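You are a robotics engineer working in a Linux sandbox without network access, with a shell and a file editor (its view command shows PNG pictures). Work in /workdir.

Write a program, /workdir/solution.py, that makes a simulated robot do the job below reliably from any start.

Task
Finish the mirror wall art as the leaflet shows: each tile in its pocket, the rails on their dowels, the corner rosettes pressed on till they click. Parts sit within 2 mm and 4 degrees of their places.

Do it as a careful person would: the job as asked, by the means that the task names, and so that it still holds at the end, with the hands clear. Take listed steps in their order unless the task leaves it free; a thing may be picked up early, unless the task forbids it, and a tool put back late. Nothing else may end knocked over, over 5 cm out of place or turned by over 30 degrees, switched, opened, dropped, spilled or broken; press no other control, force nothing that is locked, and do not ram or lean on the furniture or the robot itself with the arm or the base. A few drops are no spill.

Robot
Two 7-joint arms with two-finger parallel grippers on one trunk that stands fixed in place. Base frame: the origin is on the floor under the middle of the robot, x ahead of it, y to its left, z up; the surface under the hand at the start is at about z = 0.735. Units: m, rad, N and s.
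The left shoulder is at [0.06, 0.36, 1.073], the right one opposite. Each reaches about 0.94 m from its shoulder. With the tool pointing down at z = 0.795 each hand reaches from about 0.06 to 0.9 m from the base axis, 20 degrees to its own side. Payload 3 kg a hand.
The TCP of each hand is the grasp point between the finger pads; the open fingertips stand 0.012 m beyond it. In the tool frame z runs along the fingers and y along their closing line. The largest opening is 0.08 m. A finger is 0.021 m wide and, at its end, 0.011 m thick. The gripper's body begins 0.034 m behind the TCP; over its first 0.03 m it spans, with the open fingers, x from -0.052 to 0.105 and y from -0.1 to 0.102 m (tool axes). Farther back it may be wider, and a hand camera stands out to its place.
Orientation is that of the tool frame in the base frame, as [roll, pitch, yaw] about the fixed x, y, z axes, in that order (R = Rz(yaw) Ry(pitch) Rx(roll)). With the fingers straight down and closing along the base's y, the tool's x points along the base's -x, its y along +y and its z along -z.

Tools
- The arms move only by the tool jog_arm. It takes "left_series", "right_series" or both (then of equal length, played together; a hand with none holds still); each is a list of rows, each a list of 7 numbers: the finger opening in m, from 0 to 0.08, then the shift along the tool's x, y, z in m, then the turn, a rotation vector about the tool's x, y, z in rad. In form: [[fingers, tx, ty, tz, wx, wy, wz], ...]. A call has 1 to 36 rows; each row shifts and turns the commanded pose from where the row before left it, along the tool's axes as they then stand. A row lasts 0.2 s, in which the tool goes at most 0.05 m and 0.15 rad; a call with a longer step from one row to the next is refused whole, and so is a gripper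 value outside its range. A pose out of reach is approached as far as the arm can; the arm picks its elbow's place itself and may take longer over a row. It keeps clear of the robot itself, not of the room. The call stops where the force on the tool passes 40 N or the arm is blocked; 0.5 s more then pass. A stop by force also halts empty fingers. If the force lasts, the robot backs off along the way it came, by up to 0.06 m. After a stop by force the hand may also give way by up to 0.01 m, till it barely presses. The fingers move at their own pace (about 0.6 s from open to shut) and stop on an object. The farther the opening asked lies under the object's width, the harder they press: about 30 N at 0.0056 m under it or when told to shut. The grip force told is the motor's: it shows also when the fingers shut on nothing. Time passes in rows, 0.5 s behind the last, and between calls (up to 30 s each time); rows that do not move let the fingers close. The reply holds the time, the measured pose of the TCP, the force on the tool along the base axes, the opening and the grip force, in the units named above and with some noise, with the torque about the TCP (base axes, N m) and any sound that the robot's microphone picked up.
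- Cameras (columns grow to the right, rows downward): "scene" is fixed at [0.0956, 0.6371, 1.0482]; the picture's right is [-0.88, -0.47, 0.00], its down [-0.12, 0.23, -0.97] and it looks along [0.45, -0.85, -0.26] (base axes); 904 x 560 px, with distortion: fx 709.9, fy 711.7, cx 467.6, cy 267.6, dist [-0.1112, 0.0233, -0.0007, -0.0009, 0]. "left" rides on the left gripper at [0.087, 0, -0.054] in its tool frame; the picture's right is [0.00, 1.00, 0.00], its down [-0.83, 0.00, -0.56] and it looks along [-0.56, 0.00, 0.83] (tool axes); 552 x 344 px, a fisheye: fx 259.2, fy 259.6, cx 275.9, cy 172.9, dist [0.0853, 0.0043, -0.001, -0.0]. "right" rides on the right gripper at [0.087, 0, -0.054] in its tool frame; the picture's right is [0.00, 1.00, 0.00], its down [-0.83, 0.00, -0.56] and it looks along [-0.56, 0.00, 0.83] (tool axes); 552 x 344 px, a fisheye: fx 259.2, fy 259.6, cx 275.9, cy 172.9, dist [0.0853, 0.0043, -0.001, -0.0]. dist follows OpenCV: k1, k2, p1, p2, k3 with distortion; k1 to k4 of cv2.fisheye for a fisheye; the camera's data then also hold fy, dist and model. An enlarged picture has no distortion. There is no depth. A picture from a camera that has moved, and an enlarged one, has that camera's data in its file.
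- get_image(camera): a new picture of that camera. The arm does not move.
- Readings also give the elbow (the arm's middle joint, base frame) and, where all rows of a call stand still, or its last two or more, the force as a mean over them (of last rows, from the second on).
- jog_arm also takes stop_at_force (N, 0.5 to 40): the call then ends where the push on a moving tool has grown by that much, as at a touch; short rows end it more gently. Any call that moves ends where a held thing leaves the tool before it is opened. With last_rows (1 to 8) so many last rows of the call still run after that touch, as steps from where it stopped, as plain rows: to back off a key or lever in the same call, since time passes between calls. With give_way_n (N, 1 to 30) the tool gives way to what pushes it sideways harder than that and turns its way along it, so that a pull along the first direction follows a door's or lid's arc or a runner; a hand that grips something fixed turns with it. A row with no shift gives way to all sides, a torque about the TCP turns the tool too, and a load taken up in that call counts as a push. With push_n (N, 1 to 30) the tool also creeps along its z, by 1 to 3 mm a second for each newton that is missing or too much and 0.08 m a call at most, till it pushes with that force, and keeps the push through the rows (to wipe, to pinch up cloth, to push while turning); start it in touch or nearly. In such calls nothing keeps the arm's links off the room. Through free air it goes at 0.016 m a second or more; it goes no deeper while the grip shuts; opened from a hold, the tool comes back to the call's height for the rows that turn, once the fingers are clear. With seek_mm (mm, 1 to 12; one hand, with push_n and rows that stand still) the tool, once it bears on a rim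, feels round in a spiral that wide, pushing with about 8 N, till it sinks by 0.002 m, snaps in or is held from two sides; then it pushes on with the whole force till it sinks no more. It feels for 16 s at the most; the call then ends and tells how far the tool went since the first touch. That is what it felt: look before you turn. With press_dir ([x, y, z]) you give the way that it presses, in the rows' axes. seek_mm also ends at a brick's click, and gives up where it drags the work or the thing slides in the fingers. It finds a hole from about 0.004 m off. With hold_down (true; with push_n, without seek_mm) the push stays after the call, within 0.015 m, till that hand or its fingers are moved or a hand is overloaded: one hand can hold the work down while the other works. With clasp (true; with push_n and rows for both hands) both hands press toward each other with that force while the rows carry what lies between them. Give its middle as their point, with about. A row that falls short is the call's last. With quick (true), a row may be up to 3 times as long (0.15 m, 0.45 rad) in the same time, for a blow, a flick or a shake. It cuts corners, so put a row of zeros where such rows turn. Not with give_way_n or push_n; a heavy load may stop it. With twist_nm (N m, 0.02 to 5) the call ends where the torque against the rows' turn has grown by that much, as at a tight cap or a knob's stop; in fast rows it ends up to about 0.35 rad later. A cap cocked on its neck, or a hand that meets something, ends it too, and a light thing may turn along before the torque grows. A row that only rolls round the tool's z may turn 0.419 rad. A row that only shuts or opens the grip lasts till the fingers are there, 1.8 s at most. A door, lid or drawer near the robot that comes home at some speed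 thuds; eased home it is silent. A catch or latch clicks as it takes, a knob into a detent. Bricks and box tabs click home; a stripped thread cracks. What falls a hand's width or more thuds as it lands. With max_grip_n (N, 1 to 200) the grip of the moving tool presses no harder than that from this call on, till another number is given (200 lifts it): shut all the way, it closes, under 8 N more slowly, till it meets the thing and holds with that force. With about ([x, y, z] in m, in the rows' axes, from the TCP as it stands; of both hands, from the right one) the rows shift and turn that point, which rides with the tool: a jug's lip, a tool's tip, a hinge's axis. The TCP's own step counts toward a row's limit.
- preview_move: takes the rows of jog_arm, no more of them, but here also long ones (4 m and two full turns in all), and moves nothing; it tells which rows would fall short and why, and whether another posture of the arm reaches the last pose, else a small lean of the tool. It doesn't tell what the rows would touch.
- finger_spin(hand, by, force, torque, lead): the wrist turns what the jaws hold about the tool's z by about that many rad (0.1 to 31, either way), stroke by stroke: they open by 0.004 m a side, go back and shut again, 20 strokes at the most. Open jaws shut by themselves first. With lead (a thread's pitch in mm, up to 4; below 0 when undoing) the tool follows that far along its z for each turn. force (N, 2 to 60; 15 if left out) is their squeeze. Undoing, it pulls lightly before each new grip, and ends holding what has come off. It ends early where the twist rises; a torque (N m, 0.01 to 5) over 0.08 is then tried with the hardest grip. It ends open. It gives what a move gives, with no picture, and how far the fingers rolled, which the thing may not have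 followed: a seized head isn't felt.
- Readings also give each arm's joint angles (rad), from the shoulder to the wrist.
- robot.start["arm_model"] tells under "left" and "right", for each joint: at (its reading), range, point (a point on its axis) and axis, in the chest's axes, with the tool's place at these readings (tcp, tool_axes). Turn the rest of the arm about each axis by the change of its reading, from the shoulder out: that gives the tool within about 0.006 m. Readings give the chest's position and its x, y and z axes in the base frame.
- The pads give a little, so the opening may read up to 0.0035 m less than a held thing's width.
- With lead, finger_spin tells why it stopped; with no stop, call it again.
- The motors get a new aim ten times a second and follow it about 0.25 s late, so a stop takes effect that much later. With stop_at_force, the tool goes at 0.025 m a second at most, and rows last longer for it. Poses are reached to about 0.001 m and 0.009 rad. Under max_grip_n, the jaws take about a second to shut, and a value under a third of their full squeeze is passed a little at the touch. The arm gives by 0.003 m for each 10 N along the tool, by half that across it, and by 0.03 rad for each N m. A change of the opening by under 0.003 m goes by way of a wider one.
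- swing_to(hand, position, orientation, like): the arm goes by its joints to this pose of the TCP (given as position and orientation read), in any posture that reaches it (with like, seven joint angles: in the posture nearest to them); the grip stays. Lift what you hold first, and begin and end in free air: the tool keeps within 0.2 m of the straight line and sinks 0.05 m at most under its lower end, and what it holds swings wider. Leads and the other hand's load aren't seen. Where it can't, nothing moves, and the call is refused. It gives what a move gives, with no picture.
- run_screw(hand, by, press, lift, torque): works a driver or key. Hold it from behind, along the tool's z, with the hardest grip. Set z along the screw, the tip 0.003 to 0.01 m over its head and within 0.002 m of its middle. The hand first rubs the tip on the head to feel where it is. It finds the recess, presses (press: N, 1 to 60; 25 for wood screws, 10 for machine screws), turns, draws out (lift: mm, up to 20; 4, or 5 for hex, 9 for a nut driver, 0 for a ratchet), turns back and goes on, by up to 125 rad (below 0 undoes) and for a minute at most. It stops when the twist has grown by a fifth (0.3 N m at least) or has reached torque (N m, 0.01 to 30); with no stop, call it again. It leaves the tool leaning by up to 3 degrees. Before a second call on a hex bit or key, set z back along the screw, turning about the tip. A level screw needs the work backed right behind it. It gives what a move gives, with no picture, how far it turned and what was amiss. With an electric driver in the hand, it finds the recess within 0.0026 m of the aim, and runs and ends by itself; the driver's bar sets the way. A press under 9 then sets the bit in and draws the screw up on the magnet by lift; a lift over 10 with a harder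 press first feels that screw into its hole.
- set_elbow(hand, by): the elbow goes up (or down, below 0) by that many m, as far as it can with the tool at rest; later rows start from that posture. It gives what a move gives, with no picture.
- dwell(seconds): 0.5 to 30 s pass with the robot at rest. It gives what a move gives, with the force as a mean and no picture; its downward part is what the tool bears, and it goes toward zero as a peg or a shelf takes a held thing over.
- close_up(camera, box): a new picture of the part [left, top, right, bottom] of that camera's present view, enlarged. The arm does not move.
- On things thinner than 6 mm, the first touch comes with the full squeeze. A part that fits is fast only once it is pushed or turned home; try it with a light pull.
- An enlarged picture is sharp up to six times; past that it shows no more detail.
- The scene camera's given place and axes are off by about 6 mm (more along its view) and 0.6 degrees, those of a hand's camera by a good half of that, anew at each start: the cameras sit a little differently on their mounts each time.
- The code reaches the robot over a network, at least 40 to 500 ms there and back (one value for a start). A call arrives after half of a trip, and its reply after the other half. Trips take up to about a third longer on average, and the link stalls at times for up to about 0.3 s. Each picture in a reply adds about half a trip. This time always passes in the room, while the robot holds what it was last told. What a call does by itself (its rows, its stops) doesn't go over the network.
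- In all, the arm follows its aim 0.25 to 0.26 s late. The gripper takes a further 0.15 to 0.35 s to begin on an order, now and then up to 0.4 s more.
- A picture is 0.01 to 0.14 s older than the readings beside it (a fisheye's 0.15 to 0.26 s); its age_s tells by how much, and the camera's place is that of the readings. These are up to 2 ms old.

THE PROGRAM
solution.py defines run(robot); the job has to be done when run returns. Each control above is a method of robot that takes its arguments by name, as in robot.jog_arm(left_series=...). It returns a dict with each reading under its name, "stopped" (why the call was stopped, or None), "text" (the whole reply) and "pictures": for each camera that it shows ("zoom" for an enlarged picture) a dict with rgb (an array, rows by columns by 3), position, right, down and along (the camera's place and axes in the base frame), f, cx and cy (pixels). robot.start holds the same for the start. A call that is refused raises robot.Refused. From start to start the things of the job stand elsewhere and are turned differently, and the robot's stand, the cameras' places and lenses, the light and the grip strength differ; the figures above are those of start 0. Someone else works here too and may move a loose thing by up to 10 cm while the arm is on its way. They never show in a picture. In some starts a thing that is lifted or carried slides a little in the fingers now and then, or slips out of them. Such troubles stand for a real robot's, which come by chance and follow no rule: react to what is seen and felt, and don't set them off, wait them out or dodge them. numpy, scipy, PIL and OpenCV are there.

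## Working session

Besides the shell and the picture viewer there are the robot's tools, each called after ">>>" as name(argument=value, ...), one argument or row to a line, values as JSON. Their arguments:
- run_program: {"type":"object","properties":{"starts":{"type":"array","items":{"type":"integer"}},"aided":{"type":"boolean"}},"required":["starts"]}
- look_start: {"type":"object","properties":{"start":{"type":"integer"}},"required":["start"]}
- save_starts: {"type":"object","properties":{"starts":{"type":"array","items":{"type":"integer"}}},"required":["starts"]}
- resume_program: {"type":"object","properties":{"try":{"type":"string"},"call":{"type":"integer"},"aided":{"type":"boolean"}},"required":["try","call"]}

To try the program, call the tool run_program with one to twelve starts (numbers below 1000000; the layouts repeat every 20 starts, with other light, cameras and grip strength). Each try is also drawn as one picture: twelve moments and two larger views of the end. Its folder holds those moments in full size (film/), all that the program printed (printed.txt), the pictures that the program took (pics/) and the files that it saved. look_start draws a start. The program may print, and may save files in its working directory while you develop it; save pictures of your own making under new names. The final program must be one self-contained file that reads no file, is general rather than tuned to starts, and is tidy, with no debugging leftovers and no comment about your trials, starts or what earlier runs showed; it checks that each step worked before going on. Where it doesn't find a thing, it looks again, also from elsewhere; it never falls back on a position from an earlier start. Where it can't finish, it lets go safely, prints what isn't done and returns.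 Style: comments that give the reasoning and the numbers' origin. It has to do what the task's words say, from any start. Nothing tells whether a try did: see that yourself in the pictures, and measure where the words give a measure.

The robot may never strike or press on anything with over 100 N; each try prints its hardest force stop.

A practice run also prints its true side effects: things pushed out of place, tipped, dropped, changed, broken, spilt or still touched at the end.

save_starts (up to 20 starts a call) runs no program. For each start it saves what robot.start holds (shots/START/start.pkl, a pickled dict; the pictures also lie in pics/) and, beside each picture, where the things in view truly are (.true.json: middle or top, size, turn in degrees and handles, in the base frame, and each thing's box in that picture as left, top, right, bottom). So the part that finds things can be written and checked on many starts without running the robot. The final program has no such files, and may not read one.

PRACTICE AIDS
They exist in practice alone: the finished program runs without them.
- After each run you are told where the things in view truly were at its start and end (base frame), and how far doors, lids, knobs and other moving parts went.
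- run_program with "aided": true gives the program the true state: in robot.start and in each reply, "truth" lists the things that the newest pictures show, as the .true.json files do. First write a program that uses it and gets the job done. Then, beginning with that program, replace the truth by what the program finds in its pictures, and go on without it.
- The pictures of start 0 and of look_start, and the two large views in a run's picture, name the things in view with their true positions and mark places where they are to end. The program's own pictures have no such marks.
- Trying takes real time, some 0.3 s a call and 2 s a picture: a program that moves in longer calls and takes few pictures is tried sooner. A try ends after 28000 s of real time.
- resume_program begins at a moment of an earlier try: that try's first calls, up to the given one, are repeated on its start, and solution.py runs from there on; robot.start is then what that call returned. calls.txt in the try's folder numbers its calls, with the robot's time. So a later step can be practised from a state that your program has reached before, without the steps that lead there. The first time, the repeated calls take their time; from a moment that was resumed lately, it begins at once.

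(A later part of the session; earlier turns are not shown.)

```bash
cd /workdir; cat src/a_geom.py src/b_kit.py src/f_plan.py
```

```text
import functools
import itertools

import cv2
import numpy as np
from scipy import ndimage
from scipy.optimize import least_squares
from scipy.spatial import ConvexHull
from scipy.spatial.transform import Rotation

MM = 0.001
TABLE = 0.735                      # height of the table top, from the robot's description
UP = np.array([0.0, 0.0, 1.0])


# ---------------------------------------------------------------- geometry

def frame(position=(0, 0, 0), axes=np.eye(3)):
    """A pose as a 4 x 4 matrix."""
    pose = np.eye(4)
    pose[:3, :3], pose[:3, 3] = axes, position
    return pose


def turn(vector):
    return Rotation.from_rotvec(vector).as_matrix()


def turn_of(axes):
    return Rotation.from_matrix(axes[:3, :3]).as_rotvec()


def nudge(six):
    """The pose that shifts by the first three numbers and turns by the last three."""
    return frame(six[:3], turn(six[3:6]))


def inverse(pose):
    return frame(-pose[:3, :3].T @ pose[:3, 3], pose[:3, :3].T)


def carry(pose, points):
    return np.asarray(points) @ pose[:3, :3].T + pose[:3, 3]


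def flat(x, y, yaw=0.0, z=TABLE):
    """The pose of a thing that stands upright."""
    return frame((x, y, z), turn(UP * yaw))


def yaw_of(pose):
    return np.arctan2(pose[1, 0], pose[0, 0])


def shifted(pose, by):
    return frame(pose[:3, 3] + by, pose[:3, :3])


def wrap(angle):
    return (angle + np.pi) % (2 * np.pi) - np.pi


def heading(angle):
    return np.array([np.cos(angle), np.sin(angle), 0.0])


def apart(a, b):
    """Distance between two points, seen from above."""
    return float(np.hypot(a[0] - b[0], a[1] - b[1]))


def ring(outline, z):
    return np.c_[outline, np.full(len(outline), z)]


def rectangle(half_x, half_y):
    return np.array([[-half_x, -half_y], [half_x, -half_y], [half_x, half_y], [-half_x, half_y]])


def circle(radius, count=24):
    angles = np.arange(count) * 2 * np.pi / count
    return radius * np.c_[np.cos(angles), np.sin(angles)]


def inset(outline, by):
    """A counter-clockwise convex outline with each side moved inward."""
    ahead = np.roll(outline, -1, 0) - outline
    after = ahead[:, ::-1] * [-1, 1] / np.linalg.norm(ahead, axis=1)[:, None]
    before = np.roll(after, 1, 0)
    return outline + by * (before + after) / (1 + (before * after).sum(1))[:, None]


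def sides(points):
    return list(zip(points, np.roll(points, -1, 0)))


def chop(lines, length):
    """Cuts lines into short pieces; the picture is asked about each piece on its own."""
    pieces = []
    for a, b in lines:
        points = np.linspace(a, b, max(1, round(np.linalg.norm(b - a) / length)) + 1)
        pieces += zip(points[:-1], points[1:])
    return np.array(pieces)


class Solid:
    """A convex body, kept as its corners and its planes (outward normal, offset)."""

    def __init__(self, corners, planes=None):
        self.corners = np.asarray(corners, float)
        self.planes = np.unique(ConvexHull(self.corners).equations.round(7), axis=0) if planes is None else planes
        self.box = self.corners.min(0), self.corners.max(0)

    def at(self, pose):
        return Solid(carry(pose, self.corners), self.planes @ inverse(pose))

    def heights(self, points):
        return points @ self.planes[:, :3].T + self.planes[:, 3]

    def bends_at(self, point):
        """Whether a point of the surface lies on an edge."""
        return np.ptp(self.planes[np.abs(self.heights(point)) < 1e-6, :3], axis=0).max() > 0.01

    def gap(self, other):
        """A distance that the two bodies keep at the least; below 0 they may overlap."""
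        return max(self.heights(other.corners).min(0).max(), other.heights(self.corners).min(0).max())

    def hides(self, eye, points, skin=0.15 * MM):
        """Which of the points the body covers. The skin keeps its own front edges in sight."""
        start, end = self.heights(points) + skin, self.heights(eye)[..., None, :] + skin
        share = start / np.where(start == end, 1e-12, start - end)
        enters = np.where(start > 0, np.where(end < 0, share, np.inf), 0).max(-1)
        leaves = np.where(end > 0, np.where(start < 0, share, -np.inf), 1).min(-1)
        return enters < leaves


def block(xs, ys, zs):
    return Solid(np.array(list(itertools.product(xs, ys, zs))))


def column(points, bottom, top):
    """The upright solid that stands on the outline of these points."""
    outline = points[ConvexHull(points[:, :2]).vertices, :2]
    return Solid(np.vstack([ring(outline, bottom), ring(outline, top)]))


# ---------------------------------------------------------------- the kit
# All measures of the kit, in mm, are taken from calibrated close-ups of its parts. The panel's
# frame has its origin under the panel's middle, x along its length and z up, as the leaflet draws it.

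BASE, FACE = (148.5, 108.5, 9), (125, 85, 21.4)    # half length, half width, height of the rim
LEDGE, POCKET_FLOOR = 9, 16                        # the heights at which rails and rosettes, and tiles, sit
PLAY = 0.6                                         # on each side of a tile
ROW_TURN = np.radians(12)
# Leaflet step, colour, the row's offset and width, then the pocket's middle along the row,
# its length at half width, and the slant of its two ends in degrees.
TILES = [
    (2, "silver", 0, 30, -76.45, 40.6, 25, -25),
    (2, "gold", 0, 30, -26.06, 51.7, -25, 11),
    (2, "silver", 0, 30, 24.05, 39.6, 11, -31),
    (2, "black", 0, 30, 72.4, 48.65, -31, 18),
    (3, "gold", 42, 20, -73.05, 37.7, -27, 31),
    (3, "black", 42, 20, -34.05, 31.7, 31, -21.5),
    (3, "silver", 42, 20, 10.0, 47.65, -22, 35),
    (4, "black", -43, 24, -15.0, 45.8, -30, 18.5),
    (4, "silver", -43, 24, 28.6, 32.6, 18.5, 40),
    (4, "gold", -43, 24, 71.55, 44.8, 40, -22),
]
# Every part has a 1.5 mm bevel at its foot that leads it in; from above it is never seen.
TILE_RINGS = [(0, 1.5), (0, 12.4), (1.6, 14)]      # inset and height
RAIL_RINGS = [(9, 1.6), (9, 19.2), (5.4, 22)]      # half width and height
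LONG_RAIL, SHORT_RAIL = 243, 163
STUD = (136, 96)                                   # the rails' dowels stand on the lines between the studs
ROSETTE_RINGS = [[(13, 1), (13, 23.3)],            # radius and height: stem, cap and gem
                 [(18, 23.3), (18, 31.5), (16.5, 33)],
                 [(13.4, 34.6), (7.8, 38.2)]]
# How far above its seat a part first meets the pocket's rim, the dowels or the stud.
ENTRY = {"tile": 5.4 * MM, "rail": 9 * MM, "rosette": 13 * MM}


class Model:
    """A thing's shape: the edges that a picture can show, and the solids that it fills."""

    def __init__(self, edges, solids, faint=3.0):
        self.edges, self.solids = edges, solids
        self.faint = faint                         # the slope of colour, per pixel, that counts as half an edge


class Shape(Model):
    """One sort of part, with its origin under its middle and x along its length."""

    def __init__(self, kind, name, colour, layers, period):
        layers = [[points * MM for points in rings] for rings in layers]
        solids = [Solid(np.vstack(rings)) for rings in layers]
        lines = [line for rings in layers for points in rings for line in sides(points)]
        if period:
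            lines += [line for lower, upper in zip(layers[0], layers[0][1:]) for line in zip(lower, upper)]
            lines = [line for line in lines if solids[0].bends_at(np.mean(line, 0))]
        super().__init__(chop(lines, (3.5 if kind == "tile" else 5) * MM), solids)
        self.kind, self.name, self.colour = kind, name, colour
        self.period = period                       # the turn after which it looks the same, 0 if round
        self.corners = np.vstack([solid.corners for solid in solids])
        self.width, self.height = np.ptp(self.corners[:, 1]), self.corners[:, 2].max()
        self.radius = np.hypot(*self.corners[:, :2].T).max()
        self.hull = column(self.corners, 0, self.height)


class Seat:
    """A place on the panel, the shape that belongs there and the leaflet's step that puts it there."""

    def __init__(self, step, shape, pose):
        self.step, self.shape, self.pose = step, shape, pose


def build_kit():
    """The panel's model and its seats in the leaflet's order."""
    seats, lines = [], []
    for step, colour, offset, width, middle, length, left, right in TILES:
        half, slants = width / 2 + PLAY, np.tan(np.radians([left, right]))
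        pocket = np.array([[-length / 2 - half * slants[0], -half], [length / 2 - half * slants[1], -half],
                           [length / 2 + half * slants[1], half], [-length / 2 + half * slants[0], half]])
        rings = [ring(inset(pocket, PLAY + by), z) for by, z in TILE_RINGS]
        tile = Shape("tile", f"{colour} tile {np.ptp(rings[0][:, 0]):.0f} x {width}", colour, [rings], 2 * np.pi)
        pose = flat(0, 0, ROW_TURN, 0) @ flat(middle * MM, offset * MM, 0, POCKET_FLOOR * MM)
        seats.append(Seat(step, tile, pose))
        lines += sides(carry(pose, ring(pocket, FACE[2] - POCKET_FLOOR) * MM))
    for name, length, (x, y), yaw in (("long rail", LONG_RAIL, (0, STUD[1]), 0),
                                      ("short rail", SHORT_RAIL, (STUD[0], 0), np.pi / 2)):
        rail = Shape("rail", name, "gold", [[ring(rectangle(length / 2, half), z) for half, z in RAIL_RINGS]], np.pi)
        seats += [Seat(5, rail, flat(side * x * MM, side * y * MM, yaw, LEDGE * MM)) for side in (1, -1)]
    rosette = Shape("rosette", "rosette", "gold", [[ring(circle(r), z) for r, z in rings] for rings in ROSETTE_RINGS], 0)
    seats += [Seat(6, rosette, flat(x * MM, y * MM, 0, LEDGE * MM)) for x, y in rectangle(*STUD)]
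    slabs = [[ring(rectangle(x, y), z) * MM for z in (0, top)] for x, y, top in (BASE, FACE)]
    lines += sides(slabs[1][1]) + sides(slabs[0][1]) + sides(slabs[0][0])
    return Model(chop(lines, 7 * MM), [Solid(np.vstack(rings)) for rings in slabs], faint=7.0), seats


PANEL, SEATS = build_kit()
SHAPES = list(dict.fromkeys(seat.shape for seat in SEATS))


def panel_with(seats):
    """The model of the panel with the parts in these seats. Tiles have play, so their edges are left out."""
    edges = [carry(seat.pose, seat.shape.edges[::2]) for seat in seats if seat.shape.kind != "tile"]
    return Model(np.vstack([PANEL.edges] + edges),
                 PANEL.solids + [solid.at(seat.pose) for seat in seats for solid in seat.shape.solids], PANEL.faint)



# ---------------------------------------------------------------- planning

CRUISE = TABLE + 0.06                              # clears a rosette on the panel by 14 mm
HOVER = 0.03                                       # the last look before a grasp is from this far above it
# Fingertips above a part's foot: as low as the panel's face and the rails allow when the part is seated.
TIPS = {"tile": 6.2 * MM, "rail": 12 * MM, "rosette": 24 * MM}
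SLIDING = 0.55                                     # friction of the parts on the table, felt while dragging one


def grips(shape, ferrying):
    """The tool's poses in a part's frame, each with a cost. The fingers close across the parallel sides.

    A part that is only moved on the table may be taken lower down and with a leaning hand, for reach.
    """
    yaws = np.arange(0, 2 * np.pi, np.pi if shape.period else np.pi / 8)
    alongs = {"tile": (0, 5, -5), "rail": (0, 12, -12, 24, -24), "rosette": (0,)}[shape.kind]
    tips = 3 * MM if ferrying and shape.kind != "rosette" else TIPS[shape.kind]
    for yaw, along, lean in itertools.product(yaws, alongs, (0, 0.25, -0.25, 0.5, -0.5) if ferrying else (0,)):
        tool = hand_pose((along * MM, 0, 0), yaw, toward(yaw, lean))
        lowest = carry(tool, finger_solids(0)[0].corners)[:, 2].min()
        yield 3 * abs(along) * MM / shape.radius + 2 * abs(lean), shifted(tool, UP * (tips - lowest))


class Bench:
    """What is known of the table, and the ways to move in it. Nothing in here moves the robot."""

    def __init__(self):
        self.room = self.panel = None
        self.things, self.filled = [], []

    def fixtures(self):
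        return [self.room.wall] + self.room.leaflets

    def loose(self, but=None):
        return [thing.solid for thing in self.things if thing is not but]

    def built(self):
        """The panel and the parts on it."""
        return ([solid.at(self.panel) for solid in PANEL.solids] +
                [seat.shape.hull.at(self.panel @ seat.pose) for seat in self.filled])

    def obstacles(self, but=None):
        return self.fixtures() + self.loose(but) + self.built() + [self.room.slab]

    def margin(self, solids, obstacles):
        """The room to spare, up to 4 mm. The arm is good to 1.5 mm; wall and leaflets are known to 3 mm."""
        return min(clearance(solids, self.fixtures(), 8.5 * MM) - 3 * MM, clearance(solids, obstacles, 5.5 * MM)) - 1.5 * MM

    def route(self, arm, start, goal, load=(), but=None):
        """Up, across and down. The hand turns on the way, or else at a place where it has room to."""
        body, obstacles = HAND + finger_solids(OPEN) + list(load), self.obstacles(but)
        first, last = (shifted(pose, UP * max(0.0, CRUISE - min(solid.at(pose).box[0][2] for solid in body)))
                       for pose in (start, goal))
        height = max(first[2, 3], last[2, 3])
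        places = [last[:3, 3], first[:3, 3], (first + last)[:3, 3] / 2, (0.42, -0.2, height + 0.03)]
        best = -np.inf, None
        for stops in [[]] + [[frame((*place[:2], max(height, place[2])), pose[:3, :3]) for pose in (first, last)]
                             for place in places]:
            way = [first, *stops, last]
            poses = [pose for a, b in zip(way, way[1:]) for pose in arm.between(a, b, 0.03, 0.2)]
            room = min(clearance([solid.at(pose) for solid in body], obstacles, 0.012) for pose in poses)
            room -= 0.004 * (any(map(arm.cramped, poses)) or
                             max(map(arm.strain, poses)) > max(1, arm.strain(first), arm.strain(last)))
            if room > best[0] + 1 * MM:
                best = room, way
            if room >= 0.012:
                break
        return best[1] + [goal]

    def vantages(self, arm, target, radius, yaw=None):
        """Poses from which the camera has a thing of this size in sight, the nearest and steepest first."""
        yaw, obstacles = arm.bearing(target) if yaw is None else yaw, self.obstacles()
        for farther, (by, pitch) in itertools.product((0, 0.06, 0.14), (
                (0, 0.3), (0.6, 0.1), (-0.6, 0.1), (0, 0.0), (1.3, 0.1), (-1.3, 0.1), (0, -0.25))):
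            pose = camera_pose(target, 0.15 + radius + farther, yaw + by, pitch)
            if arm.strain(pose) < 0.5 and clearance(hand_solids(pose, OPEN), obstacles, 0.015) >= 0.015:
                yield pose

    def picks(self, arm, thing, pose, ferrying=False):
        """The ways to take a thing that stands at a pose, as (cost, grip, opening), the best first."""
        found, obstacles = [], self.obstacles(thing)
        for cost, grip in grips(thing.shape, ferrying):
            strain = arm.strain(pose @ grip)
            for spare in (12 * MM, 6 * MM) if strain < 1 else ():
                opening = thing.shape.width + spare
                margin = self.margin(hand_solids(pose @ grip, opening), obstacles)
                if margin > 0:
                    found.append((cost + strain - (margin + spare / 3) / (4 * MM), grip, opening))
                    break
        return sorted(found, key=lambda item: item[0])

    def onto_seats(self, arm, thing, pose):
        """The ways from a pose straight to an empty seat, as (cost, grip, opening, goal, seat), the best first."""
        shape, found, obstacles = thing.shape, [], self.loose(thing) + [self.room.slab]
        seats = [seat for seat in SEATS if seat.shape is shape and seat not in self.filled]
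        picks = self.picks(arm, thing, pose)[:6]
        for (cost, grip, opening), seat, yaw in itertools.product(
                picks, seats, np.arange(0, 6.28, shape.period or np.pi / 4)):
            goal = self.panel @ seat.pose @ flat(0, 0, yaw, 0)
            strain = arm.strain(goal @ grip)
            margin = self.margin(hand_solids(goal @ grip, shape.width + 5 * MM), obstacles) if strain < 1 else 0
            if margin > 0:
                turning = abs(arm.wrist_yaw(goal @ grip) - arm.wrist_yaw(pose @ grip))
                found.append((cost + strain - margin / (4 * MM) + 0.1 * turning, grip, opening, goal, seat))
        return sorted(found, key=lambda item: item[0])

    def on_table(self, thing, pose):
        """Whether the thing would stand well within the table's edges and off everything else."""
        hull = thing.shape.hull.at(pose)
        return (self.room.has(self.room.inland, carry(pose, 0.7 * thing.shape.corners)).all() and
                clearance([hull], self.fixtures() + self.loose(thing) + self.built(), 0.012) >= 0.012)

    def onto_table(self, arm, setter, thing):
        """The ways to stand a thing where the setter can take it to its seat; they have no seat themselves."""
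        picks, obstacles = self.picks(arm, thing, thing.pose, True)[:4], self.obstacles(thing)
        spots = [thing.pose[:2, 3], *itertools.product(np.arange(0.26, 0.68, 0.03), np.arange(-0.5, 0.25, 0.03))]
        yaws = yaw_of(thing.pose) + np.array([0, 1, -1, 2, -2, 3, -3, 4]) * np.pi / 4
        for spot, yaw in itertools.product(sorted(spots, key=lambda spot: apart(spot, thing.spot)), yaws) if picks else ():
            goal = flat(*spot, yaw)
            if not self.on_table(thing, goal):
                continue
            ways = [(cost, grip, opening, goal, None) for cost, grip, opening in picks if arm.strain(goal @ grip) < 0.3
                    and self.margin(hand_solids(goal @ grip, opening), obstacles) > 0]
            if ways and any(max(setter.strain(goal @ way[1]), setter.strain(way[3] @ way[1])) < 0.3
                            for way in self.onto_seats(setter, thing, goal)):
                yield ways[0]

    def touches(self, arm, thing, way):
        """The ways to set the fingertips' lowest edge to a thing for a pull, as (tool, opening).

        Shut fingers press on the top, behind its middle, since the table's friction tips it forward.
        A rail is too narrow for that: it is pulled slantwise, or else open fingers hook behind it.
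        """
        shape, obstacles, opening = thing.shape, self.obstacles(thing), 0.0
        top = carry(thing.pose, UP * shape.height)
        if shape.kind == "rail":
            share = np.sin(way - yaw_of(thing.pose))
            back = yaw_of(thing.pose) - np.sign(share) * np.pi / 2
            behind = SLIDING * shape.height * abs(share) - 4.5 * MM        # the force's line stays well within the foot
            spots = [top + heading(back) * behind + thing.pose[:3, 0] * along for along in (0, 0.055, -0.055)]
            if abs(share) > 0.9:
                spots, opening = [top + heading(back) * 12 * MM - UP * 7 * MM], 0.03
            postures = itertools.product((0.3, 0.5, 0.7, 0.85, 0.95), (back, back + np.pi), [back])
        else:
            spots = [top - heading(way) * (4 * MM if shape.kind == "tile" else 7 * MM)]
            postures = [(lean, yaw, yaw + quarter * np.pi / 2) for lean in (0.2, 0.45, 0.7)
                        for yaw in arm.bearing(top) + np.arange(12) * np.pi / 6 for quarter in range(4)]
        for (lean, yaw, bearing), spot in itertools.product(postures, spots):
            tool = hand_pose((0, 0, 0), yaw, toward(bearing, lean))
            tips = carry(tool, ring(rectangle(10.5 * MM, 11 * MM), TIP))
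            tool = shifted(tool, spot - tips[tips[:, 2].argsort()[:2]].mean(0))
            if arm.strain(tool) < 0.9 and self.margin(hand_solids(tool, opening), obstacles) > -2 * MM:
                yield tool, opening

    def drags(self, arm, setter, thing):
        """Ways to pull a thing toward the open, as (tool, opening, shift); first those after which it can be set."""
        shape, pose, obstacles = thing.shape, thing.pose, self.obstacles(thing)
        inward = (0.45, -0.15, TABLE) - pose[:3, 3]
        ways = np.arange(16) * np.pi / 8
        if shape.kind == "rail":
            inward = pose[:3, 1] * (pose[:3, 1] @ inward)
            ways = yaw_of(pose) + np.radians(np.outer((1, -1), (90, 30, 150, 15, 165)).ravel())
        pulls = sorted(itertools.product(ways, (0.1, 0.075, 0.05, 0.03)), key=lambda pull: -pull[1] * heading(pull[0]) @ inward)
        touches = functools.lru_cache(lambda way: list(self.touches(arm, thing, way)))
        for settable, (way, length) in itertools.product((True, False), pulls):
            shifts = np.outer(np.arange(length, 0.005, -0.01), heading(way))
            end = shifted(pose, shifts[0])
            if any(clearance([shape.hull.at(shifted(pose, shift))], obstacles[:-1], 0.01) < 4 * MM for shift in shifts):
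                continue
            if settable != bool(self.on_table(thing, end) and self.onto_seats(setter, thing, end)):
                continue
            if not settable and (shifts[0] @ inward <= 0 or not self.room.has(self.room.inland, end[:3, 3])):
                continue
            for tool, opening in touches(way):
                if all(arm.strain(shifted(tool, shift)) < 0.9 and
                       self.margin(hand_solids(shifted(tool, shift), opening), obstacles) > -2 * MM
                       for shift in shifts[::2]):
                    yield tool, opening, shifts[0]
                    break
```

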